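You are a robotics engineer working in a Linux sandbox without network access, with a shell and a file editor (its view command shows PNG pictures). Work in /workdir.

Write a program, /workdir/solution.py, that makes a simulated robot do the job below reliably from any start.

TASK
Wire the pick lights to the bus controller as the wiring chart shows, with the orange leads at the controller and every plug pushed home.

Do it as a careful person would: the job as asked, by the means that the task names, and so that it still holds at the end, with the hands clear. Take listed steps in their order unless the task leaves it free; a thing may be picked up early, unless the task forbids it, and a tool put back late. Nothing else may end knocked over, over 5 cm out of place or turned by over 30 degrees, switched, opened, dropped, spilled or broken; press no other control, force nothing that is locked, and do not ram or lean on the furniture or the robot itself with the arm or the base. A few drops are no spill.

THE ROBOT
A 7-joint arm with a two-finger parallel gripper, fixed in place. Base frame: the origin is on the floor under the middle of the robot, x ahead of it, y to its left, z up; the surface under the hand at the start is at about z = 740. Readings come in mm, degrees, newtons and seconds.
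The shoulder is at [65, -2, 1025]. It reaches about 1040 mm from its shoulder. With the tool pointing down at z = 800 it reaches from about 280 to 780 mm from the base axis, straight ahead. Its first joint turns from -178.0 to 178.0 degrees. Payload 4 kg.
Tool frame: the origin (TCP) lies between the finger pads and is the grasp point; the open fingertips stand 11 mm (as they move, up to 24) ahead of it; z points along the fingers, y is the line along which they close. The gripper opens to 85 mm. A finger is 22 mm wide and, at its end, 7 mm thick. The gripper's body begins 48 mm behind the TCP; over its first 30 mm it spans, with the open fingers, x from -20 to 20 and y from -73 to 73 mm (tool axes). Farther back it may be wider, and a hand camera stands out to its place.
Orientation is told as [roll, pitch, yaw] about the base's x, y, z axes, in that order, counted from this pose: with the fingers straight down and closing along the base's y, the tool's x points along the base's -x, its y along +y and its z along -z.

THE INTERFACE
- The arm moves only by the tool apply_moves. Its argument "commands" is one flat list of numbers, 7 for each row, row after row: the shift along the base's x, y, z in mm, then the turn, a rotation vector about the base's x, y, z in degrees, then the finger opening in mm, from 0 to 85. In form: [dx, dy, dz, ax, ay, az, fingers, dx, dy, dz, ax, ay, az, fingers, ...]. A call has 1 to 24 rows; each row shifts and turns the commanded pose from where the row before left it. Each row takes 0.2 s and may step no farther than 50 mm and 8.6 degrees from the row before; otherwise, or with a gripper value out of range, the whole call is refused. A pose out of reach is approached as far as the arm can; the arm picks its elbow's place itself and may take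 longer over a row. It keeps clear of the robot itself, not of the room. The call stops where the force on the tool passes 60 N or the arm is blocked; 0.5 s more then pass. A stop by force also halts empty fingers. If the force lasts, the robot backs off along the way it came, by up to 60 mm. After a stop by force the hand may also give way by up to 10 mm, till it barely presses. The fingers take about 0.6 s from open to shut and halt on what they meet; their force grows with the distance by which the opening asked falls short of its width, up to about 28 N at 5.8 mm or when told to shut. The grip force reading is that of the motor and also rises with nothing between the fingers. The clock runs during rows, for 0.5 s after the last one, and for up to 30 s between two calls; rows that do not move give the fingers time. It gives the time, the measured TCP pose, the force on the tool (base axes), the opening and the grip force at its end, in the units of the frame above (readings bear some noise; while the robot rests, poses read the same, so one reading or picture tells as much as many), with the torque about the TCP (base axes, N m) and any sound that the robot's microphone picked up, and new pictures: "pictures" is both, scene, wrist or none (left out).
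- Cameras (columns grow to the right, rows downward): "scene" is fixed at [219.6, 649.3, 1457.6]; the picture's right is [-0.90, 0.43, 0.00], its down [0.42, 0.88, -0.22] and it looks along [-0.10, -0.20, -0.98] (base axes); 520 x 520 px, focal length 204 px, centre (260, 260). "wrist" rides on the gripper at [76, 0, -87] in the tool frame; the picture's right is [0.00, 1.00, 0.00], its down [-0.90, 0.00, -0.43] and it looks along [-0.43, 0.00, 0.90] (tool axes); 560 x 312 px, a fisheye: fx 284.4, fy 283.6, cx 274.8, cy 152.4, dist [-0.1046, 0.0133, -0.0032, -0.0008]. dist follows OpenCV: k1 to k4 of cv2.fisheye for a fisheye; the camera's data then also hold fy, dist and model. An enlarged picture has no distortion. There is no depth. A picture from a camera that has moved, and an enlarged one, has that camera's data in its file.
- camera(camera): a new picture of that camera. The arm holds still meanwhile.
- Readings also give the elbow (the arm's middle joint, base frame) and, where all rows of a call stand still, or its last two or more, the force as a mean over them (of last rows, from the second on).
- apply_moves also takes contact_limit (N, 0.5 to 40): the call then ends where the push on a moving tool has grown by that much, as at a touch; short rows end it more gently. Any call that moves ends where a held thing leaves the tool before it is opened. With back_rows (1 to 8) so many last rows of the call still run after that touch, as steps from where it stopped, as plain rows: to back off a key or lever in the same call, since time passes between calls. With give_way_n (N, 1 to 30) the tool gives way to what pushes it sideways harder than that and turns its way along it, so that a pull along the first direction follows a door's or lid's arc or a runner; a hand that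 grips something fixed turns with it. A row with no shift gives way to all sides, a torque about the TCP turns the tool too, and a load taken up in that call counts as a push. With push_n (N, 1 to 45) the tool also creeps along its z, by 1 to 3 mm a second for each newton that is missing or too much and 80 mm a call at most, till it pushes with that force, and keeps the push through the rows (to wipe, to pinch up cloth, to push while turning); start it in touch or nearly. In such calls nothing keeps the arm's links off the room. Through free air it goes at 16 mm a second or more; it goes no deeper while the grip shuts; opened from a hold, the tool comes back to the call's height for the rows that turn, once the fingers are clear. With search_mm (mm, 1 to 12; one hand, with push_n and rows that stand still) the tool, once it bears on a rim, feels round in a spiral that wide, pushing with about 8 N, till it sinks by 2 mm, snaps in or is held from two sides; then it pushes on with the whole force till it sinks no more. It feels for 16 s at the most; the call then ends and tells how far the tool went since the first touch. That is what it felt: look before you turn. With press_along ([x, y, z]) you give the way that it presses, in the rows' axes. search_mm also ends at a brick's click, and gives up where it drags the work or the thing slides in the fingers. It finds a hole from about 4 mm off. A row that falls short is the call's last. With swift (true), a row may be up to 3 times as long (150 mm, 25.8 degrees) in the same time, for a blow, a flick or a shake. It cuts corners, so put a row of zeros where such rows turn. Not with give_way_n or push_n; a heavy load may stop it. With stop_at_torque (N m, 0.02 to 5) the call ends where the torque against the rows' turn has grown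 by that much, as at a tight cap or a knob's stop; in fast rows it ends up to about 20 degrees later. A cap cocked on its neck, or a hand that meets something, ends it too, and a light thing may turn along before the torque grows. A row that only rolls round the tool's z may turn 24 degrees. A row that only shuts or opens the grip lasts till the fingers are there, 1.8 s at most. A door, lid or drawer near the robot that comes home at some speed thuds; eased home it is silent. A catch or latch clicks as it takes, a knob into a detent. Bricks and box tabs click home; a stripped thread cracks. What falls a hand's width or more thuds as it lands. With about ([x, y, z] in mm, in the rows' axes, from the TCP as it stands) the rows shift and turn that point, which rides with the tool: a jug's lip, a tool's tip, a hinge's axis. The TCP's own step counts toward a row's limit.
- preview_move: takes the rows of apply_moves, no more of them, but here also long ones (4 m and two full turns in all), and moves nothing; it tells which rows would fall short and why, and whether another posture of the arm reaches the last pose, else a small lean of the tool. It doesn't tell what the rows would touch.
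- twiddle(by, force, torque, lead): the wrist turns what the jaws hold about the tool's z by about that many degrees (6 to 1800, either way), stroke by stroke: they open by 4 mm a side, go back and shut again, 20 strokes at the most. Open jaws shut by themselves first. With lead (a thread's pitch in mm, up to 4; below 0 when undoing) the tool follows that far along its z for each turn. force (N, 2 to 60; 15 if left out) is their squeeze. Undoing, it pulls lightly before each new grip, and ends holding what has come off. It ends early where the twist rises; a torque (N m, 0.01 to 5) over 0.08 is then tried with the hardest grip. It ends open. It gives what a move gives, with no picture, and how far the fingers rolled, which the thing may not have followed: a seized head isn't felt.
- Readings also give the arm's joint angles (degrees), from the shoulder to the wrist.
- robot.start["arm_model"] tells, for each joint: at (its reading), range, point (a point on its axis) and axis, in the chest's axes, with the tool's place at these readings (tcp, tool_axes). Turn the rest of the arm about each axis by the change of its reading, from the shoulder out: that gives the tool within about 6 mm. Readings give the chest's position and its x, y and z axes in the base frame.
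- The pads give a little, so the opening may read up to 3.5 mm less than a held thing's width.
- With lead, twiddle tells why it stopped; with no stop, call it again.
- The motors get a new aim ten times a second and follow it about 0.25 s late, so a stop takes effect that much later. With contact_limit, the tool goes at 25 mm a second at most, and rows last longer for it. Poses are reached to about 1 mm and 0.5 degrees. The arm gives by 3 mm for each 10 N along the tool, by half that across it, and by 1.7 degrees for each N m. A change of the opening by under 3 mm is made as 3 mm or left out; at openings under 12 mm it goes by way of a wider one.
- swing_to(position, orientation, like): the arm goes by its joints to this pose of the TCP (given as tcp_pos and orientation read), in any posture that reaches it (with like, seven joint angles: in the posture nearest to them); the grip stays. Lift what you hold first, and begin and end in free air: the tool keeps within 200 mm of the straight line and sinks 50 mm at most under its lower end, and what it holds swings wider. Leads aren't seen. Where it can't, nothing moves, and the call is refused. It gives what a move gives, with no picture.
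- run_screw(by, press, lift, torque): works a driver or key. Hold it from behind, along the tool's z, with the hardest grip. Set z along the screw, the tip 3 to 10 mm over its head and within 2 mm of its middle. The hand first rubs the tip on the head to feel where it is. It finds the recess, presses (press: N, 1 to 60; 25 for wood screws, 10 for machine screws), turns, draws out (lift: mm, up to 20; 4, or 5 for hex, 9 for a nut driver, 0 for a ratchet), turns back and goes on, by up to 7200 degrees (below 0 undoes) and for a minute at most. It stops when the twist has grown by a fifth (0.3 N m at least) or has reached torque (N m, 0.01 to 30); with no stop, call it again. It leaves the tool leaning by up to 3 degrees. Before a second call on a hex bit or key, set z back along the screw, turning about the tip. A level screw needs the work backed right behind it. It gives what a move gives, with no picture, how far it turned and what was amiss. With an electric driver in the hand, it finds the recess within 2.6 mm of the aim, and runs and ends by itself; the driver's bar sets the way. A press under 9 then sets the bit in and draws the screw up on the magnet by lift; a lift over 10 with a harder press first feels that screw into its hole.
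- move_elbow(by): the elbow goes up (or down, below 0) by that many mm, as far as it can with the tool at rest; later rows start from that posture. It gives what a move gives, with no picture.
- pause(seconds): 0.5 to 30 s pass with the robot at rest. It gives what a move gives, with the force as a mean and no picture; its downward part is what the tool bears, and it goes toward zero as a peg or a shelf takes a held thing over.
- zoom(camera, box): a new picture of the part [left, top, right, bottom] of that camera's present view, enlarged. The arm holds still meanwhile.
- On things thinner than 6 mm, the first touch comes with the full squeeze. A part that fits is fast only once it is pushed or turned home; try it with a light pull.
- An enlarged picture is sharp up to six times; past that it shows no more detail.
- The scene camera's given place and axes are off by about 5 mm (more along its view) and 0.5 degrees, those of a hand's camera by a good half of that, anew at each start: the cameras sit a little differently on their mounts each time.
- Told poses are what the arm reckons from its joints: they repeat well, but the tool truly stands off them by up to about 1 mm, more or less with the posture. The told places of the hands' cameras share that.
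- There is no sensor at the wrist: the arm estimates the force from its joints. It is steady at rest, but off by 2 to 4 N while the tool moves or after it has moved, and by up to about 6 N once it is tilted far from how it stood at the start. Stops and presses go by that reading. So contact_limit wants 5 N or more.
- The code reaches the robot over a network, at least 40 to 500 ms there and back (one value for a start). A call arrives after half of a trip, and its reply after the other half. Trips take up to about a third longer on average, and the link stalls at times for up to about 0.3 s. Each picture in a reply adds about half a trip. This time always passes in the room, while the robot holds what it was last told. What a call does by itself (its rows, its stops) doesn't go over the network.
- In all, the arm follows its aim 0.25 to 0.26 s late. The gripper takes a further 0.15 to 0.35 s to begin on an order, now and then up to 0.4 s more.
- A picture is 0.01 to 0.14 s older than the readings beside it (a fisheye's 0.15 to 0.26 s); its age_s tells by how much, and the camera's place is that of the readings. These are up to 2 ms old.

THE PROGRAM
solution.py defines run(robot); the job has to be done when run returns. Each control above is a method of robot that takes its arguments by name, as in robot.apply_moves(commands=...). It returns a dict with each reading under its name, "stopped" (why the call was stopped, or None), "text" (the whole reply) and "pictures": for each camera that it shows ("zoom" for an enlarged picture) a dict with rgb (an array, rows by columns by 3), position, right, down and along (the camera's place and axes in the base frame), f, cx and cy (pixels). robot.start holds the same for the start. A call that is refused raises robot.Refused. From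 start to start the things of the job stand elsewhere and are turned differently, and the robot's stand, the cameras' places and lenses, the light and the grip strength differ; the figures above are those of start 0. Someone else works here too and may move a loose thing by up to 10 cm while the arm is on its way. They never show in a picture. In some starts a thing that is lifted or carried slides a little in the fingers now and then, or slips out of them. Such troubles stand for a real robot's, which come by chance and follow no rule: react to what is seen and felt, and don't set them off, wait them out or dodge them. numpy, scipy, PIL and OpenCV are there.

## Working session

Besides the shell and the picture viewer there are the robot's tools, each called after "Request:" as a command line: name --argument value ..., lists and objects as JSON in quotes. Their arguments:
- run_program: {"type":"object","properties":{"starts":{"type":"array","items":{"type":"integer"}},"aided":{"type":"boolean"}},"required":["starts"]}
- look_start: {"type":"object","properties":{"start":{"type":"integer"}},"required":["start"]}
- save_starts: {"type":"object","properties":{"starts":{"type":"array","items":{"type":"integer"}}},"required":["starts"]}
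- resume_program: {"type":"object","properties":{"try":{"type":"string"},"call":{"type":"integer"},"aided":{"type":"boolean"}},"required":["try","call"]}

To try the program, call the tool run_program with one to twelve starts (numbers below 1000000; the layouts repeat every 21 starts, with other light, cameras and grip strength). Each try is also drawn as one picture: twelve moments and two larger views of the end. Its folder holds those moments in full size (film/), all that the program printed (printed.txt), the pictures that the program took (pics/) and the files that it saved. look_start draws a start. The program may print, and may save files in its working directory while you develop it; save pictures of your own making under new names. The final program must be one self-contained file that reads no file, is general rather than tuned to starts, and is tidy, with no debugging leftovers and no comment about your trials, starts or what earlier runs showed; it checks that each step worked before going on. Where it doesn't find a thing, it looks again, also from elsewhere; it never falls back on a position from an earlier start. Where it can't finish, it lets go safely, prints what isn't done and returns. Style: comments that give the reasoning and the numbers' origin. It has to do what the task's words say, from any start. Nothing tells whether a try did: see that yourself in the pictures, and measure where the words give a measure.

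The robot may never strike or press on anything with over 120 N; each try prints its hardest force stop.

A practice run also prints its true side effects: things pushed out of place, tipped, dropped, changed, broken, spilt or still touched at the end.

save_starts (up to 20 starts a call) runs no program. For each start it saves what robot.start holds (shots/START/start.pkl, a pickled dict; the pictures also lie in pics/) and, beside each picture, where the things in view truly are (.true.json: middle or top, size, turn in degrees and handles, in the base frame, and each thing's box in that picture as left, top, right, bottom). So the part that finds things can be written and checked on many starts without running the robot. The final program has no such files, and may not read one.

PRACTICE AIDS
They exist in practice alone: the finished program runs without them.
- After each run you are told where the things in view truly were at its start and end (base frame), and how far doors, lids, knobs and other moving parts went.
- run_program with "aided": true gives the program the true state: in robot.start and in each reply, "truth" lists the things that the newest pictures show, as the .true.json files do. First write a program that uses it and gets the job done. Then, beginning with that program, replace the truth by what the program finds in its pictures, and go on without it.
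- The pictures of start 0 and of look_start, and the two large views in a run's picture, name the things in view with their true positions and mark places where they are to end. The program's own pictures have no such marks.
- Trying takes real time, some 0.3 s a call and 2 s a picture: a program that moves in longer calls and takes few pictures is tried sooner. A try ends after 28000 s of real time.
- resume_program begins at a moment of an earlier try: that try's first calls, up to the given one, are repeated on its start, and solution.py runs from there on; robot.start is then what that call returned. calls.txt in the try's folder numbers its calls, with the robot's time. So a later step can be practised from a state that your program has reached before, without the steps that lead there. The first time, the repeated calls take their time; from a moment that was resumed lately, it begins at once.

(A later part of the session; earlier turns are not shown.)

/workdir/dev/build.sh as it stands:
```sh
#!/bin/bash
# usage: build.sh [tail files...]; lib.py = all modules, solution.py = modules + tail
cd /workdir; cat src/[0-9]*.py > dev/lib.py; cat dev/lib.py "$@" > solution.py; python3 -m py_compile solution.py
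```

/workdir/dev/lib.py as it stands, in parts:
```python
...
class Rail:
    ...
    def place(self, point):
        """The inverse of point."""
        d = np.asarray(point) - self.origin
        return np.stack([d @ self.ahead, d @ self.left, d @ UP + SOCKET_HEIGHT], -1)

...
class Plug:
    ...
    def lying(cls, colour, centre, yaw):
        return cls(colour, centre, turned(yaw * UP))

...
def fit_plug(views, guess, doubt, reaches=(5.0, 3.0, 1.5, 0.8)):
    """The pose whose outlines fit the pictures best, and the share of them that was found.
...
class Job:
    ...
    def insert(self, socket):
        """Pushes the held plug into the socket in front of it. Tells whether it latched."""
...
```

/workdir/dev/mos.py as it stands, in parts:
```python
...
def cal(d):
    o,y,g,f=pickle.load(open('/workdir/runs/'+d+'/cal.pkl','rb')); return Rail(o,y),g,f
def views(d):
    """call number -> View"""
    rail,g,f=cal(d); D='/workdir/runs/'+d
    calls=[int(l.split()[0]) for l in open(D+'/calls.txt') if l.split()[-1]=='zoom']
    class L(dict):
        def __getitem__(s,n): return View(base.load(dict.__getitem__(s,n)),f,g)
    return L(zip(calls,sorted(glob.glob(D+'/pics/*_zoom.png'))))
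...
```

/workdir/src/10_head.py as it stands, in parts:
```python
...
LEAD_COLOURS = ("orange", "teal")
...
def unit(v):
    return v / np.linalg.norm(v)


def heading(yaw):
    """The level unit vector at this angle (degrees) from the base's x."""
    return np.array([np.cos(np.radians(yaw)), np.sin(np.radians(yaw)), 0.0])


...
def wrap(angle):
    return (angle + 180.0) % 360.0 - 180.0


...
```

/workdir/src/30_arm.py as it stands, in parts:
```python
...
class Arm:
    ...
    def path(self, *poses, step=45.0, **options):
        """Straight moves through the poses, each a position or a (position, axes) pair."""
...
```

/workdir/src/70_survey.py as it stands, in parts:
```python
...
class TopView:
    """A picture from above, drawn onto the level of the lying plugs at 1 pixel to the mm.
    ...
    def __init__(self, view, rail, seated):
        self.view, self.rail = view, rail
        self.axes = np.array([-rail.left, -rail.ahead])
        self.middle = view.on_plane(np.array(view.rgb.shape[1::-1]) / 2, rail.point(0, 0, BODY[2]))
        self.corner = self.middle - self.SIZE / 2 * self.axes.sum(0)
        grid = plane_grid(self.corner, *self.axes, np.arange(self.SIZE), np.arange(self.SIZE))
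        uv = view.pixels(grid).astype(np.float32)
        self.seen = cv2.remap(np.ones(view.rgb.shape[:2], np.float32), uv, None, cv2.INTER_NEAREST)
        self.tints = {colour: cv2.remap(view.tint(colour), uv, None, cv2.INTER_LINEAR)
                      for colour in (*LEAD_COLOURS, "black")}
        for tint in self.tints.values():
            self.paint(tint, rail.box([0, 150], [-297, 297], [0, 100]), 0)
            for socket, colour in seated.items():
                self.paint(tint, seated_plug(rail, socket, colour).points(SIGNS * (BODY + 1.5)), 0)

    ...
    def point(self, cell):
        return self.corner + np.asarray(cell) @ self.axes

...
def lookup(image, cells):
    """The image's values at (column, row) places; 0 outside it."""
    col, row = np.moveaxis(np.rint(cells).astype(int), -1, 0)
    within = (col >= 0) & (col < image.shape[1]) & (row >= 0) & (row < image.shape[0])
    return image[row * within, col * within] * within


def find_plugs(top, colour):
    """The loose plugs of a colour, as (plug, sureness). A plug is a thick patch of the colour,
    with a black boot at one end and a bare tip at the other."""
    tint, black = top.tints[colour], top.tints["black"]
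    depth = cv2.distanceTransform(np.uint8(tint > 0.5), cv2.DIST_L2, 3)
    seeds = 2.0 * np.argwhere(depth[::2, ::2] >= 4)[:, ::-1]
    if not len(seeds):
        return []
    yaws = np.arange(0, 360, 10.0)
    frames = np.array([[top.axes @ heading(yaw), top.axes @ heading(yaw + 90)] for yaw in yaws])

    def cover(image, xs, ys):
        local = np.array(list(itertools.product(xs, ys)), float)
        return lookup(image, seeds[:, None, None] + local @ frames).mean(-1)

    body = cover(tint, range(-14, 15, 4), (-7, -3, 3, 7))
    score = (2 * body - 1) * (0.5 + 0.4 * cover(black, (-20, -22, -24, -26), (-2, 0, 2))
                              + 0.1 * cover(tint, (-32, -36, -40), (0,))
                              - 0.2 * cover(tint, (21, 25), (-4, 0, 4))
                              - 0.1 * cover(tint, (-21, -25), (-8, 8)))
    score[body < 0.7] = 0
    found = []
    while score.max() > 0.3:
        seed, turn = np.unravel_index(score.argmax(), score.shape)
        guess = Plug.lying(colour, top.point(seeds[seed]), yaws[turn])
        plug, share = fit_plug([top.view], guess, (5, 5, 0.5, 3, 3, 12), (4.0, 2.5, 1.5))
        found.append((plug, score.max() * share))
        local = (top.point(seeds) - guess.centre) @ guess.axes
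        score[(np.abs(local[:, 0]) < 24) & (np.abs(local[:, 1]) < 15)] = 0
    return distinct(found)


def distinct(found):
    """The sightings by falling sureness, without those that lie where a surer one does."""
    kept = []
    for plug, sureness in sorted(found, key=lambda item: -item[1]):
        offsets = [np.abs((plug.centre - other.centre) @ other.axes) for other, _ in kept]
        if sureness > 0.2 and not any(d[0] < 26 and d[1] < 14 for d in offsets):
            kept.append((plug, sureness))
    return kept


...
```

View /workdir/v/a.png

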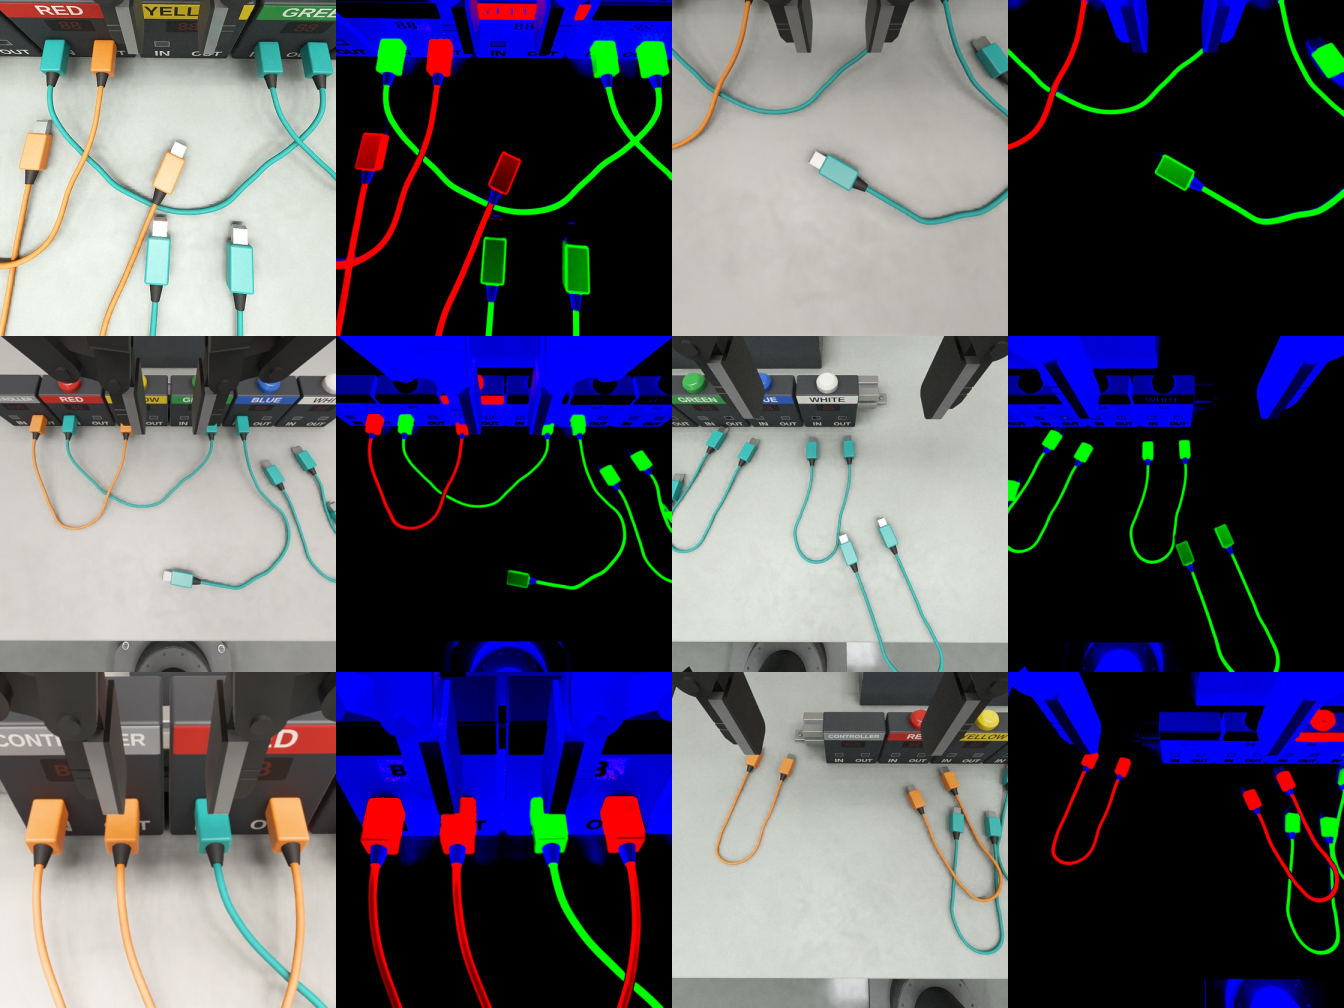

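```bash
cd /workdir && cat > dev/stats.py <<'E'
import sys,re,glob,numpy as np
rows=[]
for d in sorted(sum((glob.glob('/workdir/runs/'+a+'*/dev.txt') for a in sys.argv[1:]),[])):
    L=open(d).read().split('\n'); sock=None; out=[]
    for i,l in enumerate(L):
        if l.startswith('next_step'): sock=int(re.search(r'-> (\d+)',l).group(1))
        if l.startswith('measure_hold'):
            mv=[]
            for m in L[i+1:i+8]:
                if m.startswith('press'): ok='True' in m; break
                if ' apply ' in m: t=m.split(); mv.append([float(x) for x in t[3:6]+t[7:10]])
            if len(mv)<2: continue
            left=(2.5-sock//2)*100+(-23 if sock%2 else 23)
            a,b=mv[-2] if len(mv)==2 else mv[0],mv[-1]
            out.append('%d:%+.1f/%+.1f/%+.1f/%d%s'%(sock,a[1]-left,b[1]-left,b[2]-a[2],b[5],'' if ok else '!'))
    print(d.split('/')[-2][9:],' '.join(out))
E
python3 dev/stats.py 013; sed -n '/#345 /,/#350 /p' runs/013_start18/dev.txt | cut -c1-130; grep -h measure_rail runs/013*/dev.txt
```

```text
0 2:+0.7/-0.2/+0.4/8 7:-0.6/-0.4/-0.2/4 8:-1.0/-0.3/+0.7/5 5:-0.2/-0.3/+0.3/7 1:-0.9/-0.3/+1.7/4
13 2:-0.5/+1.3/+0.7/6 7:+0.4/+0.6/+0.2/3 11:+0.5/+0.1/+0.2/2 6:+0.3/+0.8/+0.5/4 9:+0.7/+0.5/+0.3/3 10:+0.6/+0.3/+0.6/4 3:+0.7/+1.1/+1.2/5 0:+0.4/+1.1/+0.5/6
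17 11:+0.2/-0.9/+0.0/2 6:-0.7/-0.4/-0.3/3 8:+0.1/-0.6/+0.5/2 5:+0.1/-0.4/-0.3/3 2:+0.2/-0.1/-0.3/4 7:-1.5/-2.7/-1.6/6! 7:+0.6/-0.5/+0.0/2 4:-0.3/-0.4/+0.5/5 1:+0.7/+0.2/+0.5/5 3:-0.2/-0.5/+1.0/5 0:+0.3/-0.2/+0.8/6 10:+0.4/-0.7/-0.4/4 9:-0.1/-0.7/-0.2/3
18 10:+0.3/+0.1/-0.6/2 9:-0.2/+0.3/-0.4/3 8:-0.3/+0.0/+0.2/4 5:+0.4/+0.3/-0.3/3 1:+0.3/+0.5/+0.3/9 4:+0.0/+0.6/+0.3/4 3:-0.3/+0.4/+0.3/3 0:+0.0/+0.8/+0.5/3 2:-0.1/+0.8/+0.6/5 7:-0.4/+0.2/-0.6/10! 7:+0.3/+0.8/-0.6/4 6:-0.6/+0.1/-0.4/2 11:-0.4/-0.3/-1.1/1
19 0:+1.3/+1.7/+1.7/8 3:+1.2/+1.1/+1.0/6 8:+0.5/+1.0/+1.1/6 5:+1.0/+1.4/+0.3/5 11:+0.9/+0.4/+0.8/5 6:+0.5/+1.3/+0.9/7 9:+1.5/+1.0/+0.9/5 10:+1.3/+0.6/+0.3/4 4:+1.1/+1.4/+1.1/6 1:+1.2/+1.5/+0.9/6
8 2:-1.0/+0.0/-0.2/6 7:+0.3/-0.2/+0.3/3 4:+0.7/+0.1/+1.3/5 1:-0.3/+0.1/+0.6/4 8:-0.7/-0.3/+0.8/3
   #345 t546 apply -47.0 -126.7 52.8 F -17 1 4 w 10.4 36.0 J 14 67 -58 69 -122 -68 -26 
   #346 t548 apply -46.7 -126.7 52.8 F -26 1 6 w 10.8 36.2 J 15 67 -58 68 -123 -69 -26 
   #347 t549 apply -46.5 -126.8 52.7 F -31 2 8 w 10.8 35.1 J 15 67 -58 67 -123 -70 -25 
   #348 t550 apply -46.4 -127.0 52.6 F -32 3 9 w 10.8 35.5 J 15 67 -58 66 -123 -71 -25 
press False 
   #349 t551 apply -43.8 -127.5 50.1 F -31 1 5 w 28.8 0.4 J 16 68 -58 65 -123 -70 -25 
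   #350 t553 apply -30.2 -127.0 138.9 F 2 3 -0 w 27.7 0.0 J 16 61 -61 61 -126 -76 -22 
measure_rail [377.  548.2 776. ] 45.0 [ 0.8 -0.1  3.6  0.   0.  -0. ] [0.5s]
measure_rail [655.5 119.1 775.9] -0.0 [ 0.6  2.4  3.  -0.2 -0.  -0.2] [0.5s]
measure_rail [660.9 265.1 776. ] 44.9 [-0.4 -0.6 -0.4  0.   0.   0.1] 
measure_rail [484.8 512.9 776. ] 45.1 [-1.4  2.6 -2.4 -0.2 -0.1 -0. ] 
measure_rail [414.2 512.1 776.2] 45.0 [ 0.6 -0.3  3.1  0.   0.1 -0.1] [0.5s]
measure_rail [484.1 512.7 776.2] 45.1 [ 1.   0.9 -1.4 -0.1  0.1 -0.1] 
```

```bash
cd /workdir && python3 - <<'E'
p='src/70_survey.py'; s=open(p).read()
s=s.replace('''        self.tints = {colour: cv2.remap(view.tint(colour), uv, None, cv2.INTER_LINEAR)
                      for colour in (*LEAD_COLOURS, "black")}
''','''        self.tints = {colour: cv2.remap(view.tint(colour), uv, None, cv2.INTER_LINEAR)
                      for colour in (*LEAD_COLOURS, "black")}
''')
old=s[s.index('def find_plugs'):s.index('def distinct')]
new='''def find_plugs(top, colour):
    """The loose plugs of a colour, as (plug, sureness). A plug is a thick patch of the colour,
    with a black boot at one end and a bare tip at the other; cables may hide parts of it."""
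    tint = np.minimum(2.5 * top.tints[colour], 1)           # glare leaves flat tops pale
    ink = np.minimum(2.5 * sum(top.tints[c] for c in LEAD_COLOURS), 1)
    boot = np.maximum(np.minimum(1.5 * top.tints["black"], 1), 0.3 * ink)
    depth = cv2.distanceTransform(np.uint8(ink > 0.5), cv2.DIST_L2, 3)
    near = cv2.blur(tint, (15, 15))
    seeds = 2.0 * np.argwhere(((depth >= 5) & (near > 0.35))[::2, ::2])[:, ::-1]
    if not len(seeds):
        return []
    yaws = np.arange(0, 360, 10.0)
    frames = np.array([[top.axes @ heading(yaw), top.axes @ heading(yaw + 90)] for yaw in yaws])

    def cover(image, xs, ys):
        local = np.array(list(itertools.product(xs, ys)), float)
        return lookup(image, seeds[:, None, None] + local @ frames).mean(-1)

    body = cover(0.25 * tint + 0.75 * ink, range(-14, 15, 4), (-7, -3, 3, 7))
    score = (3 * body - 2) * (0.5 + 0.4 * cover(boot, (-20, -22, -24, -26), (-2, 0, 2))
                              + 0.1 * cover(tint, (-32, -36, -40), (0,))
                              - 0.2 * cover(tint, (22, 26), (-4, 0, 4))
                              - 0.1 * cover(tint, (-22, -26), (-9, 9)))
    score[cover(tint, range(-12, 13, 6), (-6, 0, 6)) < 0.55] = 0
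    found = []
    while score.max() > 0.3:
        seed, turn = np.unravel_index(score.argmax(), score.shape)
        guess = Plug.lying(colour, top.point(seeds[seed]), yaws[turn])
        plug, share = fit_plug([top.view], guess, (5, 5, 0.5, 3, 3, 12), (4.0, 2.5, 1.5))
        found.append((plug, score.max() * share))
        local = (top.point(seeds) - guess.centre) @ guess.axes
        score[(np.abs(local[:, 0]) < 24) & (np.abs(local[:, 1]) < 15)] = 0
    return distinct(found)


'''
s=s.replace(old,new)
open(p,'w').write(s)
E
dev/build.sh dev/spy.py; cat > dev/replay.py <<'E'
import sys; sys.path.insert(0,'/workdir/dev')
from mos import *
LINKS=[(1,4,'orange'),(3,0,'orange'),(5,8,'teal'),(7,2,'teal'),(9,10,'teal'),(11,6,'teal')]
COL={s:c for *e,c in LINKS for s in e}
def surveys(d):
    """(zoom calls, seated) for each survey; (call, seated) for each close look"""
    seated={}; z=[]; out=[]; close=[]; sock=None
    for l in open('/workdir/runs/%s/dev.txt'%d):
        m=re.match(r'   #(\d+) zoom',l)
        if m: z.append(int(m.group(1)))
        elif l.startswith('survey'): out.append((z,dict(seated))); z=[]
        elif l.startswith('next_step'): sock=int(re.search(r'-> (\d+)',l).group(1))
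        elif l.startswith('press True'): seated[sock]=COL[sock]
        elif l.startswith(('find_again','MISHAP in find_again')): close.append((z[-1],dict(seated))); z=[]
        elif l.startswith(('measure_rail','locate','measure_hold','gaps','MISHAP')): z=[]
    return out,close
def P(rail,p): return '(%d,%d|%d)'%(*rail.place(p.centre)[:2],wrap(p.yaw-rail.yaw))
if __name__=='__main__':
  for d in sys.argv[1:]:
    rail,g,f=cal(d); V=views(d); S,C=surveys(d); last=None; rep=0
    for z,seated in S:
        rep=rep+1 if seated==last else 0; last=seated
        if rep>2: continue
        found={c:[] for c in LEAD_COLOURS}
        for n in z:
            top=TopView(V[n],rail,seated)
            for c in found:
                found[c]=distinct(found[c]+[(p,s*unit(top.view.origin-p.centre)[2]**2) for p,s in find_plugs(top,c)])
        for c in found:
            want=sum(COL[s]==c and s not in seated for s in range(12)); F=found[c]
            bad=[P(rail,p)+'%.2f'%s for p,s in F[:want] if s<0.45]; extra=[P(rail,p)+'%.2f'%s for p,s in F[want:]]
            if len(F)<want or bad or extra: print(d[9:],z,c,'want',want,'got',len(F),'weak',*bad,'extra',*extra)
E
python3 dev/replay.py 013_start{0,8,13,17,18,19}
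```

```text
0 [157, 159, 161] orange want 3 got 3 weak (-108,124|-38)0.39 extra
19 [28, 30, 32] orange want 4 got 4 weak (-3,435|171)0.22 extra
19 [34, 36, 38] orange want 4 got 4 weak (4,433|-16)0.43 extra
19 [62, 64, 66] orange want 3 got 3 weak (5,434|-15)0.39 extra
19 [96, 98, 100] orange want 2 got 2 weak (4,434|-15)0.45 extra
19 [124, 126, 128] orange want 2 got 2 weak (5,433|-15)0.41 extra
19 [186, 188, 190] orange want 2 got 2 weak (4,432|-15)0.41 extra
19 [220, 222, 224] orange want 2 got 2 weak (6,434|-15)0.43 extra
```

```bash
cd /workdir && wc -l src/*.py && cat src/10_head.py src/20_view.py src/30_arm.py
```

```text
   75 src/10_head.py
   94 src/20_view.py
  188 src/30_arm.py
  169 src/40_rail.py
   59 src/50_chart.py
  130 src/60_plug.py
  183 src/70_survey.py
   68 src/75_order.py
  122 src/80_hand.py
  337 src/90_job.py
 1425 total
"""Wire the pick lights to the bus controller as the wiring chart shows."""
import functools
import itertools

import cv2
import numpy as np
from scipy import ndimage
from scipy.optimize import least_squares, linear_sum_assignment
from scipy.spatial.transform import Rotation

UP = np.array([0.0, 0.0, 1.0])
BENCH_Z = 740.0                  # given with the task; the fit of the sockets may correct it
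BENCH_DOUBT = 0.5
BENCH_DEPTH = 335.0              # from its front edge to the modules, measured in pictures

# The modules, in mm, measured in close-up pictures of the hardware.
MODULES = ("controller", "red", "yellow", "green", "blue", "white")   # left to right
MODULE_PITCH = 100.0
SOCKET_OFFSET = 23.0             # IN lies so far left of a module's middle, OUT right
SOCKET_HEIGHT = 36.0             # above the bench
LABEL_HEIGHT = 89.0              # middle of the coloured name strip

# Hue ranges in degrees after white balance, each centred on the paint's own hue. Orange
# reaches into yellow, as it turns that way when a picture is overexposed.
HUES = {"red": (-12, 12), "orange": (14, 58), "yellow": (43, 62),
        "green": (112, 150), "teal": (162, 197), "blue": (207, 235)}
LEAD_COLOURS = ("orange", "teal")


class Trouble(Exception):
    """A step failed in a way that further tries will not mend."""


class Mishap(Exception):
    """A step failed; a fresh look and another try may mend it."""


def unit(v):
    return v / np.linalg.norm(v)


def heading(yaw):
    """The level unit vector at this angle (degrees) from the base's x."""
    return np.array([np.cos(np.radians(yaw)), np.sin(np.radians(yaw)), 0.0])


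def bearing(v):
    return float(np.degrees(np.arctan2(v[1], v[0])))


def wrap(angle):
    return (angle + 180.0) % 360.0 - 180.0


def turned(rotvec):
    return Rotation.from_rotvec(rotvec, degrees=True).as_matrix()


def turn_between(a, b):
    """The rotation vector (degrees, base axes) that takes axes a to axes b."""
    return Rotation.from_matrix(b @ a.T).as_rotvec(degrees=True)


FINGERS_DOWN = np.diag([-1.0, 1.0, -1.0])


def axes_of(orientation):
    """The tool's axes (as columns) for a reading of roll, pitch and yaw."""
    return Rotation.from_euler("xyz", orientation, degrees=True).as_matrix() @ FINGERS_DOWN


def facing(yaw, lean=0.0):
    """Tool axes with the camera looking toward yaw and the fingers leaning that way."""
    return axes_of([0.0, -lean, yaw])


# ---------------------------------------------------------------- pictures

class View:
    """A picture with its camera's geometry. fault is the camera's offset on its mount
    (shift in mm, turn in degrees, both in the camera's axes)."""

    def __init__(self, picture, fault=np.zeros(6), gain=None):
        self.picture = picture
        told = np.array([picture["right"], picture["down"], picture["along"]], float).T
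        u, _, vt = np.linalg.svd(told)
        told = u @ vt
        self.axes = told @ turned(fault[3:])
        self.origin = np.asarray(picture["position"], float) + told @ fault[:3]
        self.focal = np.array([picture["f"], picture.get("fy", picture["f"])], float)
        self.centre = np.array([picture["cx"], picture["cy"]], float)
        self.dist = picture["dist"] if picture.get("model") == "fisheye" else None
        self.gain = gain
        self._rgb, self._tints = None, {}

    def _bend(self, angle):
        k, a2 = self.dist, angle * angle
        return angle * (1 + a2 * (k[0] + a2 * (k[1] + a2 * (k[2] + a2 * k[3]))))

    def pixels(self, points):
        c = (np.asarray(points, float) - self.origin) @ self.axes
        if self.dist is None:
            scale = 1 / np.maximum(c[..., 2], 1e-3)
        else:
            r = np.maximum(np.hypot(c[..., 0], c[..., 1]), 1e-9)
            scale = self._bend(np.minimum(np.arctan2(r, c[..., 2]), 1.4)) / r
        return self.centre + self.focal * c[..., :2] * scale[..., None]

    def rays(self, pixels):
        xy = (np.asarray(pixels, float) - self.centre) / self.focal
        depth = np.ones(xy.shape[:-1])
        if self.dist is not None:
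            r = np.maximum(np.hypot(xy[..., 0], xy[..., 1]), 1e-9)
            grid = np.linspace(0, 1.4, 300)
            angle = np.interp(r, self._bend(grid), grid)
            xy, depth = xy * (np.sin(angle) / r)[..., None], np.cos(angle)
        d = np.concatenate([xy, depth[..., None]], -1) @ self.axes.T
        return d / np.linalg.norm(d, axis=-1, keepdims=True)

    def on_plane(self, pixels, point, normal=UP):
        d = self.rays(pixels)
        return self.origin + d * (((point - self.origin) @ normal) / (d @ normal))[..., None]

    def sample(self, image, points, border=0.0):
        """The image's values at a two-dimensional array of points in space."""
        uv = self.pixels(points).astype(np.float32)
        return cv2.remap(image, uv[..., 0], uv[..., 1], cv2.INTER_LINEAR, borderValue=border)

    def shows(self, points, margin=0.0):
        uv, size = self.pixels(points), self.picture["rgb"].shape[1::-1]
        return np.all((uv >= margin) & (uv <= np.array(size) - 1 - margin), axis=-1)

    @property
    def rgb(self):
        """Colours from 0 to 1, with the camera's colour cast taken out."""
        if self._rgb is None:
            raw = np.asarray(self.picture["rgb"], np.float32) / 255
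            self._rgb = raw / (colour_cast(raw) if self.gain is None else self.gain)
        return self._rgb

    def tint(self, colour):
        """How strongly each pixel has this colour, from 0 to 1, whether lit or shaded.
        "black" stands for the plugs' boots."""
        if colour not in self._tints:
            smooth = cv2.GaussianBlur(self.rgb, (0, 0), 0.6)
            hue, saturation, value = cv2.split(cv2.cvtColor(smooth, cv2.COLOR_RGB2HSV))
            strength = saturation * value / (value + 0.06)      # dark pixels' hue is noise
            if colour == "black":
                tint = np.clip((0.5 - value) / 0.3, 0, 1) * np.clip((0.42 - strength) / 0.2, 0, 1)
            else:
                low, high = HUES[colour]
                tint = ((hue - low) % 360 < high - low) * np.clip((strength - 0.1) / 0.36, 0, 1)
            self._tints[colour] = tint.astype(np.float32)
        return self._tints[colour]


def colour_cast(raw):
    """The tint of the bright, nearly grey pixels: mostly the grey bench."""
    px = raw[::3, ::3].reshape(-1, 3)
    top = px.max(1)
    grey = px[(top > 0.35) & (top < 0.98) & (top - px.min(1) < 0.28 * top)]
    if len(grey) < 200:
        return np.ones(3, np.float32)
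    return np.median(grey / grey.mean(1, keepdims=True), 0).astype(np.float32)


def plane_grid(origin, across, down, xs, ys):
    return origin + np.asarray(xs)[None, :, None] * across + np.asarray(ys)[:, None, None] * down


# ---------------------------------------------------------------- the arm

class Chain:
    """The arm's kinematics, from the model that comes with the start readings."""

    def __init__(self, start):
        model = start["arm_model"]
        chest, axes = np.array(start["chest position"]), np.array(start["chest axes"])
        self.at = np.array(model["at"], float)
        self.limits = np.array(model["range"], float)
        self.points = chest + np.array(model["point"]) @ axes
        self.axes = np.array(model["axis"]) @ axes
        self.tcp = chest + np.array(model["tcp"]) @ axes
        self.tool = (np.array(model["tool_axes"]) @ axes).T
        self.shoulder, elbow, wrist = self.points[[1, 3, 5]]
        self.span = np.linalg.norm(elbow - self.shoulder) + np.linalg.norm(wrist - elbow)
        self.hand_length = np.linalg.norm(self.tcp - wrist)

    def forward(self, joints):
        """The TCP, the tool's axes, and each joint's point and axis."""
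        steps = turned(self.axes * (np.asarray(joints) - self.at)[:, None])
        rot, shift, points, axes = np.eye(3), np.zeros(3), [], []
        for step, point, axis in zip(steps, self.points, self.axes):
            points.append(rot @ point + shift)
            axes.append(rot @ axis)
            shift = shift + rot @ (point - step @ point)
            rot = rot @ step
        return rot @ self.tcp + shift, rot @ self.tool, np.array(points), np.array(axes)

    def track(self, joints, position, tool, steps=12):
        """The joints after a straight move made, as the robot does, with least joint motion."""
        joints = np.array(joints, float)
        for left in range(steps, 0, -1):
            tcp, now, points, axes = self.forward(joints)
            jacobian = np.vstack([np.cross(axes, tcp - points).T / 300, axes.T])
            wish = np.r_[(position - tcp) / 300, np.radians(turn_between(now, tool))] / left
            damped = jacobian @ jacobian.T + 1e-3 * np.eye(6)
            joints += np.degrees(jacobian.T @ np.linalg.solve(damped, wish))
        return joints

    def swivel(self, joints):
        """How far (degrees) the elbow is swung to the right of its highest place, and the
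        radius of its circle as far as that bears on its height."""
        shoulder, elbow, wrist = self.forward(joints)[2][[1, 3, 5]]
        line = unit(wrist - shoulder)
        top = unit(UP - line * line[2])
        up, right = (elbow - shoulder) @ top, (elbow - shoulder) @ np.cross(line, top)
        return np.degrees(np.arctan2(right, up)), np.hypot(right, up) * top[2]

    def slack(self, position, tool):
        """How many mm the arm could still stretch at this pose."""
        wrist = position - self.hand_length * tool[:, 2]
        return self.span - np.linalg.norm(wrist - self.shoulder)


class Arm:
    """Moves the tool to poses in the base frame and takes the hand camera's pictures."""

    # With the elbow swung out this far (degrees), all work poses are clear of the joints' limits.
    # It goes to the right, as the robot's mast stands on the left.
    SWIVEL = 47.0

    def __init__(self, robot):
        self.robot = robot
        self.chain = Chain(robot.start)
        self.opening = 85.0
        self.fault = np.zeros(6)
        self.sounds = ""
        self.note(robot.start)
        self.lens = robot.start["pictures"]["wrist"]
        self.gain = colour_cast(np.asarray(self.lens["rgb"], np.float32) / 255)
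        view = View(self.lens)
        self.mount = self.tool.T @ (view.origin - self.position), self.tool.T @ view.axes

    def note(self, reply):
        self.reply = reply
        self.sounds += "".join(line for line in reply["text"].splitlines() if "heard" in line)
        self.position = np.array(reply["tcp_pos"], float)
        self.tool = axes_of(reply["orientation"])
        self.force = np.array(reply["force"], float)
        self.width = reply["gripper_width"]
        self.joints = np.array(reply["joint angles"], float)
        return reply

    def heard(self, sound):
        """Whether there was such a sound since this was last asked."""
        there = sound in self.sounds
        self.sounds = self.sounds.replace(sound, "")
        return there

    def off(self, position, tool=None):
        """How far the tool is from a pose, with a degree counted as a mm."""
        turn = 0 if tool is None else np.linalg.norm(turn_between(self.tool, tool))
        return max(np.linalg.norm(self.position - position), turn)

    def rows(self, rows, **options):
        """Runs rows of shift, turn and opening; a stop ends them."""
        for first in range(0, len(rows), 24):
            flat = [float(x) for row in rows[first:first + 24] for x in row]
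            if self.note(self.robot.apply_moves(commands=flat, **options))["stopped"]:
                break
        return self.reply

    def row(self, shift=(0, 0, 0), turn=(0, 0, 0)):
        return [*shift, *turn, self.opening]

    def path(self, *poses, step=45.0, **options):
        """Straight moves through the poses, each a position or a (position, axes) pair."""
        rows, position, tool = [], self.position, self.tool
        for pose in poses:
            goal, axes = pose if isinstance(pose, tuple) else (pose, tool)
            shift, turn = goal - position, turn_between(tool, axes)
            count = int(max(np.linalg.norm(shift) / step, np.linalg.norm(turn) / 8)) + 1
            rows += [self.row(shift / count, turn / count)] * count
            position, tool = goal, axes
        return self.rows(rows + [self.row()], **options)

    def travel(self, position, tool, **options):
        """A long straight move. The elbow drifts on the way, so it is first set such that
        it is swung out by about the wanted angle on average."""
        now, radius = self.chain.swivel(self.joints)
        then, _ = self.chain.swivel(self.chain.track(self.joints, position, tool))
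        if now > 0 and not (30 < then < 68 and now > 25):
            goal = np.clip(self.SWIVEL - (then - now) / 2, 30, 75)
            rise = radius * (np.cos(np.radians(goal)) - np.cos(np.radians(now)))
            if abs(rise) > 10:
                try:
                    self.note(self.robot.move_elbow(by=float(rise)))
                except self.robot.Refused:
                    pass        # the robot then picks the elbow's place itself
        return self.path((position, tool), **options)

    def grip(self, opening):
        self.opening = float(opening)
        return self.rows([self.row()])

    def flip_wrist(self):
        """As the arm starts, joint 7 is at its end stop just where the camera faces the
        modules. With the wrist flipped it is in mid range there. The flip goes by way of a
        straight wrist, high and close to the base."""
        azimuth = min(bearing(self.position - self.chain.shoulder), 50)
        for joints in ([azimuth, 0, 0, 115, 0, 10, self.joints[6]],
                       [azimuth, 0, 0, 115, -115, -8, 0],
                       [azimuth - 35, 32, -75, 105, -115, -55, -40]):
            for nudge in range(8):      # the robot's planner may refuse one pose and take the next
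                like = np.array(joints, float) + nudge * np.array([0, 0, 0, -0.5, 0, 0, 0.7])
                tcp, tool, _, _ = self.chain.forward(like)
                angles = Rotation.from_matrix(tool @ FINGERS_DOWN).as_euler("xyz", degrees=True)
                try:
                    self.note(self.robot.swing_to(position=tcp.tolist(), like=like.tolist(),
                                                  orientation=angles.tolist()))
                    break
                except self.robot.Refused:
                    continue

    def camera_pose(self, eye, tool):
        """The tool pose that puts the camera at eye."""
        return eye - tool @ self.mount[0], tool

    def look(self):
        return View(self.robot.camera(camera="wrist")["pictures"]["wrist"], self.fault, self.gain)

    def zoom(self, points):
        """An enlarged picture that takes in these points."""
        axes = self.tool @ self.mount[1]
        lens = dict(self.lens, position=self.position + self.tool @ self.mount[0],
                    right=axes[:, 0], down=axes[:, 1], along=axes[:, 2])
        uv = View(lens, self.fault).pixels(np.reshape(points, (-1, 3)))
        size = np.array(self.lens["rgb"].shape[1::-1])
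        middle = np.clip((uv.min(0) + uv.max(0)) / 2, 12, size - 12)
        half = np.maximum(np.ptp(uv, axis=0) / 2, 12)
        box = np.r_[np.maximum(middle - half, 0), np.minimum(middle + half, size)]
        reply = self.robot.zoom(camera="wrist", box=[int(round(x)) for x in box])
        return View(reply["pictures"]["zoom"], self.fault, self.gain)


    def look_down(self, point, yaw, height, half, back=0.0):
        """An enlarged picture of the bench for half mm round a point, from as nearly above it
        as the arm reaches."""
        inward = heading(bearing(self.chain.shoulder - point))
        for nearer, lean in ((0, -5), (0, 5), (40, 5), (70, 10), (110, 18), (150, 26), (220, 35)):
            eye = point + height * UP - back * heading(yaw) + nearer * inward
            pose = self.camera_pose(eye - 4 * max(lean - 2, 0) * heading(yaw), facing(yaw, lean))
            if self.chain.slack(*pose) > 20:
                break
        self.travel(*pose)
        return self.zoom([point + side * half * heading(yaw + 90) for side in (-1, 1)])
```

```bash
cd /workdir && cat src/90_job.py
```

```text
# ---------------------------------------------------------------- the job

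class Job:
    def __init__(self, arm, rail, links):
        self.arm, self.rail, self.links = arm, rail, links
        self.seated = {}        # socket: colour of the plug in it
        self.loose = []         # the plugs on the bench, as last seen
        self.pairs = []         # the plugs that share a cable, as last seen
        self.failures = []      # places where a plug could not be taken
        self.shifts = 0         # made since a plug last went in
        self.held = None        # the plug between the fingers, in the tool's axes

    # -- looking

    def open_sockets(self, colour):
        return [s for *ends, c in self.links for s in ends if c == colour and s not in self.seated]

    def half_done(self):
        """The connections with one plug in, as (full socket, empty socket, colour)."""
        return [(*sorted((a, b), key=lambda s: s not in self.seated), colour)
                for a, b, colour in self.links if (a in self.seated) != (b in self.seated)]

    def others(self, plug):
        seated = [seated_plug(self.rail, *entry) for entry in self.seated.items()]
        return seated + [p for p in self.loose if np.linalg.norm((p.centre - plug.centre)[:2]) > 12]

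    def survey(self, spread):
        """Finds the loose plugs from three places above the bench, moved along it by spread.
        Gives the pictures, or None if plugs are missing."""
        arm, rail = self.arm, self.rail
        stations = np.array([270.0, 0.0, -270.0]) + spread
        known = [rail.place(plug.centre)[1] for plug in self.loose]
        wanted = {min(stations, key=lambda s: abs(s - left)) for left in known}
        side = np.sign(rail.place(arm.position)[1])
        tops, found = [], {colour: [] for colour in LEAD_COLOURS}
        for left in sorted(stations, key=lambda s: (s not in wanted, -side * s)):
            view = arm.look_down(rail.point(-150, left, 0), rail.yaw, 380, 280, back=50)
            tops.append(TopView(view, rail, self.seated))
            for colour in LEAD_COLOURS:
                for plug, sureness in find_plugs(tops[-1], colour):
                    steep = unit(view.origin - plug.centre)[2]
                    if rail.place(plug.centre)[0] > -BENCH_DEPTH - 60:
                        found[colour] = distinct(found[colour] + [(plug, sureness * steep ** 2)])
            wanted.discard(left)
            if not wanted and all(sum(sureness > 0.5 for _, sureness in found[c])
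                                  >= len(self.open_sockets(c)) for c in LEAD_COLOURS):
                break
        self.loose = [plug for c in LEAD_COLOURS for plug, _ in found[c][:len(self.open_sockets(c))]]
        return tops if len(self.loose) == 12 - len(self.seated) else None

    def next_step(self, tops):
        """The plug to take next, and its socket."""
        rail, leads, mates, pairs = self.rail, [], [], []
        for colour in LEAD_COLOURS:
            waiting = [link for link in self.half_done() if link[2] == colour]
            ends = [seated_plug(rail, full, colour) for full, _, _ in waiting]
            ends += [plug for plug in self.loose if plug.colour == colour]
            if not ends:
                continue
            ranked = [entry for entry in rank_pairings(tops, ends, self.pairs)
                      if all(j >= len(waiting) for _, j in entry[1])]
            for i, j in ranked[0][1]:
                pairs.append((ends[i], ends[j]))
                if i < len(waiting):
                    mates.append((ends[j], waiting[i][1]))
                else:
                    leads.append((ends[i], ends[j]))
        self.pairs = pairs
        if mates:
            return mates[0]

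        @functools.lru_cache(None)
        def awkward(plug):
            view = max((top.view for top in tops), key=lambda v: unit(v.origin - plug.centre)[2])
            return (is_covered(view, plug) or self.failed_at(plug)
                    or choose_lean(self.arm.chain, rail, plug, self.others(plug)) is None)

        links = [link for link in self.links if link[0] not in self.seated]
        return plan_order(rail, leads, links, awkward)

    def failed_at(self, plug):
        return any(np.linalg.norm((plug.centre - place)[:2]) < 10 for place in self.failures)

    def find_again(self, plug):
        """A close picture from above, and the plug as it shows there."""
        view = self.arm.look_down(plug.centre, self.rail.yaw, 250, 150)
        top = TopView(view, self.rail, self.seated)
        for found, _ in find_plugs(top, plug.colour):
            if np.linalg.norm(found.centre - plug.centre) < 15:
                return top, found
        raise Mishap("the plug is no longer where it was seen")

    def gaps(self, sockets):
        """For each socket, how far its plug stands out from home, or None if it is empty."""
        arm, rail, gaps = self.arm, self.rail, {}
        colours = {socket: colour for *ends, colour in self.links for socket in ends}
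        for group in sorted({socket // 4 for socket in sockets}):
            middle = module_left(2 * group + 0.5)
            arm.travel(*arm.camera_pose(rail.point(-150, middle, 230), facing(rail.yaw, 5)))
            view = arm.zoom(rail.box([-50, 0], [middle - 95, middle + 95], [SOCKET_HEIGHT]))
            for socket in (s for s in sockets if s // 4 == group):
                home = seated_plug(rail, socket, colours[socket])
                plug, share = fit_plug([view], home.moved(np.r_[-2.0, np.zeros(5)]),
                                       (5, 0.7, 0.3, 1, 1.5, 1.5))
                off = (plug.centre - home.centre) @ home.axes
                gaps[socket] = -off[0] if share > 0.5 and abs(off[1]) < 2.5 else None
        return gaps

    def inspect(self, sockets):
        """Looks at sockets that should hold a plug, and pushes home any plug that stands out.
        The latch takes about 4.5 mm before home. Tells whether all was well."""
        colours = {socket: colour for *ends, colour in self.links for socket in ends}
        gaps = self.gaps(sockets)
        for socket, gap in gaps.items():
            self.seated.pop(socket, None)
            if gap is not None:
                self.seated[socket] = colours[socket]
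                if gap > 2.2:
                    self.push_from_behind(socket, gap)
        return all(gap is not None and gap <= 2.2 for gap in gaps.values())

    # -- moves

    def approach(self, position, tool):
        """Comes to the hovering place before a grasp pose, from above."""
        hover = position - HOVER * tool[:, 2]
        above = np.r_[hover[:2], max(hover[2], self.rail.bench + 150)]
        self.arm.opening = PICK_OPENING
        self.arm.travel(above, tool)
        self.arm.path((hover, tool))
        if self.arm.off(hover, tool) > 6:
            raise Mishap("the arm did not reach the place")

    def lower_and_grip(self, position, tool):
        arm = self.arm
        arm.path((position - 45 * tool[:, 2], tool), position - 24 * tool[:, 2], step=25)
        arm.path((position, tool), step=5, contact_limit=9)
        if arm.off(position) > 4:
            raise Mishap("the fingers came down on something")
        arm.grip(0)

    def let_go(self):
        """Opens the fingers and draws them back, slowly enough to stop at a snagged cable."""
        arm = self.arm
        self.held = None
        if arm.opening < PICK_OPENING:
            arm.grip(PICK_OPENING)
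        rise = self.rail.bench + 135 - arm.position[2]
        if rise > 0:
            arm.path(arm.position + rise * arm.tool[:, 2] / arm.tool[2, 2], step=20)

    def shift_lead(self, top, plug, by_body):
        plan = plan_shift(self.arm.chain, top, plug, self.others(plug), by_body)
        if plan is None:
            return False
        start, end = plan
        self.shifts += 1
        self.approach(*start)
        self.lower_and_grip(*start)
        if self.arm.width > 1:
            self.arm.path(start[0] + 6 * UP, (end[0] + 2 * UP, end[1]), end, step=5, contact_limit=9)
        self.let_go()
        return True

    def pick(self, top, plug, lean, forced):
        """Takes a plug from the bench by its flanks."""
        arm, rail = self.arm, self.rail
        self.approach(*grasp_pose(plug.centre, plug.yaw, lean, rail.bench + 2))
        view = arm.zoom(plug.points(SIGNS * [50, 50, 0]))
        plug, share = locate([view, top.view], plug)
        if share < 0.5:
            raise Mishap("the plug is no longer where it was seen")
        if is_covered(view, plug) and not forced:
            raise Mishap("a cable lies over the plug")
        # A cable lying beside the plug is 4.5 mm thick: the fingers then stop above it.
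        floor = rail.bench + (2.0 if strays(view, plug, -16, 16, 25) < 10 else 5.5)
        self.lower_and_grip(*grasp_pose(plug.centre, plug.yaw, lean, max(floor, plug.centre[2] - 6)))
        if abs(arm.width - 2 * BODY[1]) > 1.5:
            raise Mishap(f"the fingers shut to {arm.width:.1f} mm, which is not a plug's width")
        # The flat pads centre the plug and square it; only its pitch stays as it was.
        forward = unit(arm.tool.T @ plug.axes[:, 0] * [1, 0, 1])
        self.held = Plug(plug.colour, (plug.centre - arm.position) @ arm.tool * [1, 0, 1],
                         np.c_[forward, [0, 1, 0], np.cross(forward, [0, 1, 0])])

    def in_hand(self):
        arm, held = self.arm, self.held
        return Plug(held.colour, arm.position + arm.tool @ held.centre, arm.tool @ held.axes)

    def pose_for(self, centre, axes=None):
        """The tool pose that puts the held plug there: with these axes, or else square to the face."""
        tool = (turned(self.rail.yaw * UP) if axes is None else axes) @ self.held.axes.T
        return centre - tool @ self.held.centre, tool

    def check_hold(self):
        if abs(self.arm.width - 2 * BODY[1]) > 3:
            self.held = None
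            raise Mishap("the plug slipped out of the fingers")

    def measure_hold(self):
        """Finds the held plug in a picture. Between the pads it can only slide and pitch."""
        arm, guess = self.arm, self.in_hand()
        view = arm.zoom(guess.points(SIGNS * [38, 22, 10]))
        plug, share = fit_plug([view], guess, (4, 1, 3, 1, 10, 1))
        if share < 0.45:
            raise Mishap("the plug was not seen between the fingers")
        self.held = Plug(plug.colour, (plug.centre - arm.position) @ arm.tool, arm.tool.T @ plug.axes)

    def carry(self, socket):
        """Brings the held plug in front of a socket, with its tip 12 mm from the face. It is
        first drawn back a little, from under any cable that crosses its tip."""
        arm, rail, plug = self.arm, self.rail, self.in_hand()
        drawn = plug.centre + 5 * UP - 14 * heading(plug.yaw)
        ahead, left, _ = rail.place(drawn)
        lifted = rail.point(min(ahead, -60), left, CARRY_HEIGHT)
        arm.path(self.pose_for(drawn, plug.axes), self.pose_for(lifted, plug.axes), step=15)
        self.check_hold()
        arm.travel(*self.pose_for(rail.point(-65, socket_left(socket), CARRY_HEIGHT)), step=20)
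        self.check_hold()
        before = rail.socket(socket) - (TIP[0] + 12) * rail.ahead
        arm.path(self.pose_for(before + 25 * UP), self.pose_for(before), step=12)
        self.check_hold()

    def press(self, travel):
        """Goes so far toward the face, and on by steps till the latch snaps or nothing gives.
        The latch takes about 25 N, and the arm gives by about 0.55 mm for each newton."""
        arm = self.arm
        arm.heard("snap")
        for push in (travel + 6, 4, 4, 4):
            count = int(push / 3.5) + 1
            arm.rows([arm.row(push / count * self.rail.ahead)] * count + [arm.row()])
            if arm.heard("snap"):
                return True
            if self.held is not None and self.rail.place(self.in_hand().centre)[0] < -BODY[0] - 9:
                break
        return False

    def insert(self, socket):
        """Pushes the held plug into the socket in front of it. Tells whether it latched."""
        arm, rail = self.arm, self.rail
        home = seated_plug(rail, socket, self.held.colour)
        for _ in range(3):
            self.measure_hold()
            arm.path(self.pose_for(home.centre - 16 * rail.ahead), step=8)
            self.check_hold()
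            latched = self.press(16)
            if latched or rail.place(self.in_hand().centre)[0] > -BODY[0] - 9:
                return latched
            arm.path(arm.position - 22 * rail.ahead, step=8)        # it met the rim
            self.check_hold()
        raise Mishap("the plug did not enter the socket")

    def push_from_behind(self, socket, gap):
        """Where friction is too weak to latch a plug: with the fingers shut on the boot, their
        edges bear on the back of the body."""
        arm, rail = self.arm, self.rail
        boot = rail.socket(socket) - (gap + 2 * BODY[0] + FINGER_HALF_WIDTH + 2) * rail.ahead
        poses = [grasp_pose(boot, rail.yaw, lean, boot[2] - 8) for lean in (5, 12, 20, 30)]
        pose = next((pose for pose in poses if arm.chain.slack(*pose) > 30), poses[-1])
        self.approach(*pose)
        self.lower_and_grip(*pose)
        self.press(gap + 2)
        self.let_go()

    def set_down(self, place):
        """Lays a held plug on the bench again, so that it does not fall."""
        ahead, left, _ = self.rail.place(place)
        spot = self.rail.point(min(ahead, -70), left, BODY[2] + 3)
        self.arm.path(self.pose_for(self.in_hand().centre - 25 * self.rail.ahead + 20 * UP),
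                      self.pose_for(spot + (CARRY_HEIGHT - 10) * UP), step=20)
        self.arm.path(self.pose_for(spot), step=5, contact_limit=8)

    def plug_in(self, plug, socket):
        """One try at a plug: it goes into its socket, or is moved to where it can be taken."""
        top, plug = self.find_again(plug)
        lean = choose_lean(self.arm.chain, self.rail, plug, self.others(plug), socket)
        covered = is_covered(top.view, plug) or self.failed_at(plug)
        forced = self.shifts % 4 == 3
        if lean is None or (covered and not forced):
            if self.shift_lead(top, plug, by_body=not covered):
                return
            forced = True
        if lean is None:
            raise Mishap("there is no room to take the plug")
        self.shifts = 0
        self.pick(top, plug, lean, forced)
        self.carry(socket)
        latched = self.insert(socket)
        self.seated[socket] = plug.colour
        self.let_go()
        if not latched:
            self.inspect([socket])

    def wire(self):
        """Plugs in lead by lead, with a fresh look at the bench before each plug."""
        spreads = itertools.cycle((130, -130, 0))
        spread = 0
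        for _ in range(50):
            plug = None
            try:
                if self.arm.heard("pop"):           # a plug was pulled out
                    self.inspect(list(self.seated))
                if len(self.seated) == 12:
                    if self.inspect(range(12)):
                        return
                    continue
                tops = self.survey(spread)
                if tops is None:
                    spread = next(spreads)
                    continue
                spread = 0
                plug, socket = self.next_step(tops)
                self.plug_in(plug, socket)
            except Mishap:
                if plug is not None:
                    self.failures.append(plug.centre)
                if self.held is not None:
                    self.set_down(plug.centre)
                self.let_go()
        raise Trouble("the plugs could not all be put in")


def run(robot):
    arm = Arm(robot)
    first_view = View(arm.lens, gain=arm.gain)
    job = None
    try:
        arm.flip_wrist()
        rail = find_rail(arm, first_view)
        links = read_chart(arm, rail)
        job = Job(arm, measure_rail(arm, rail), links)
        job.wire()
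        print("All six leads are plugged in as the chart shows, and every plug is home.")
    except Trouble as trouble:
        empty = [socket_name(s) for s in range(12) if job is None or s not in job.seated]
        print(f"Not finished: {trouble}. Without a plug: {', '.join(empty) or 'no socket'}.")
```

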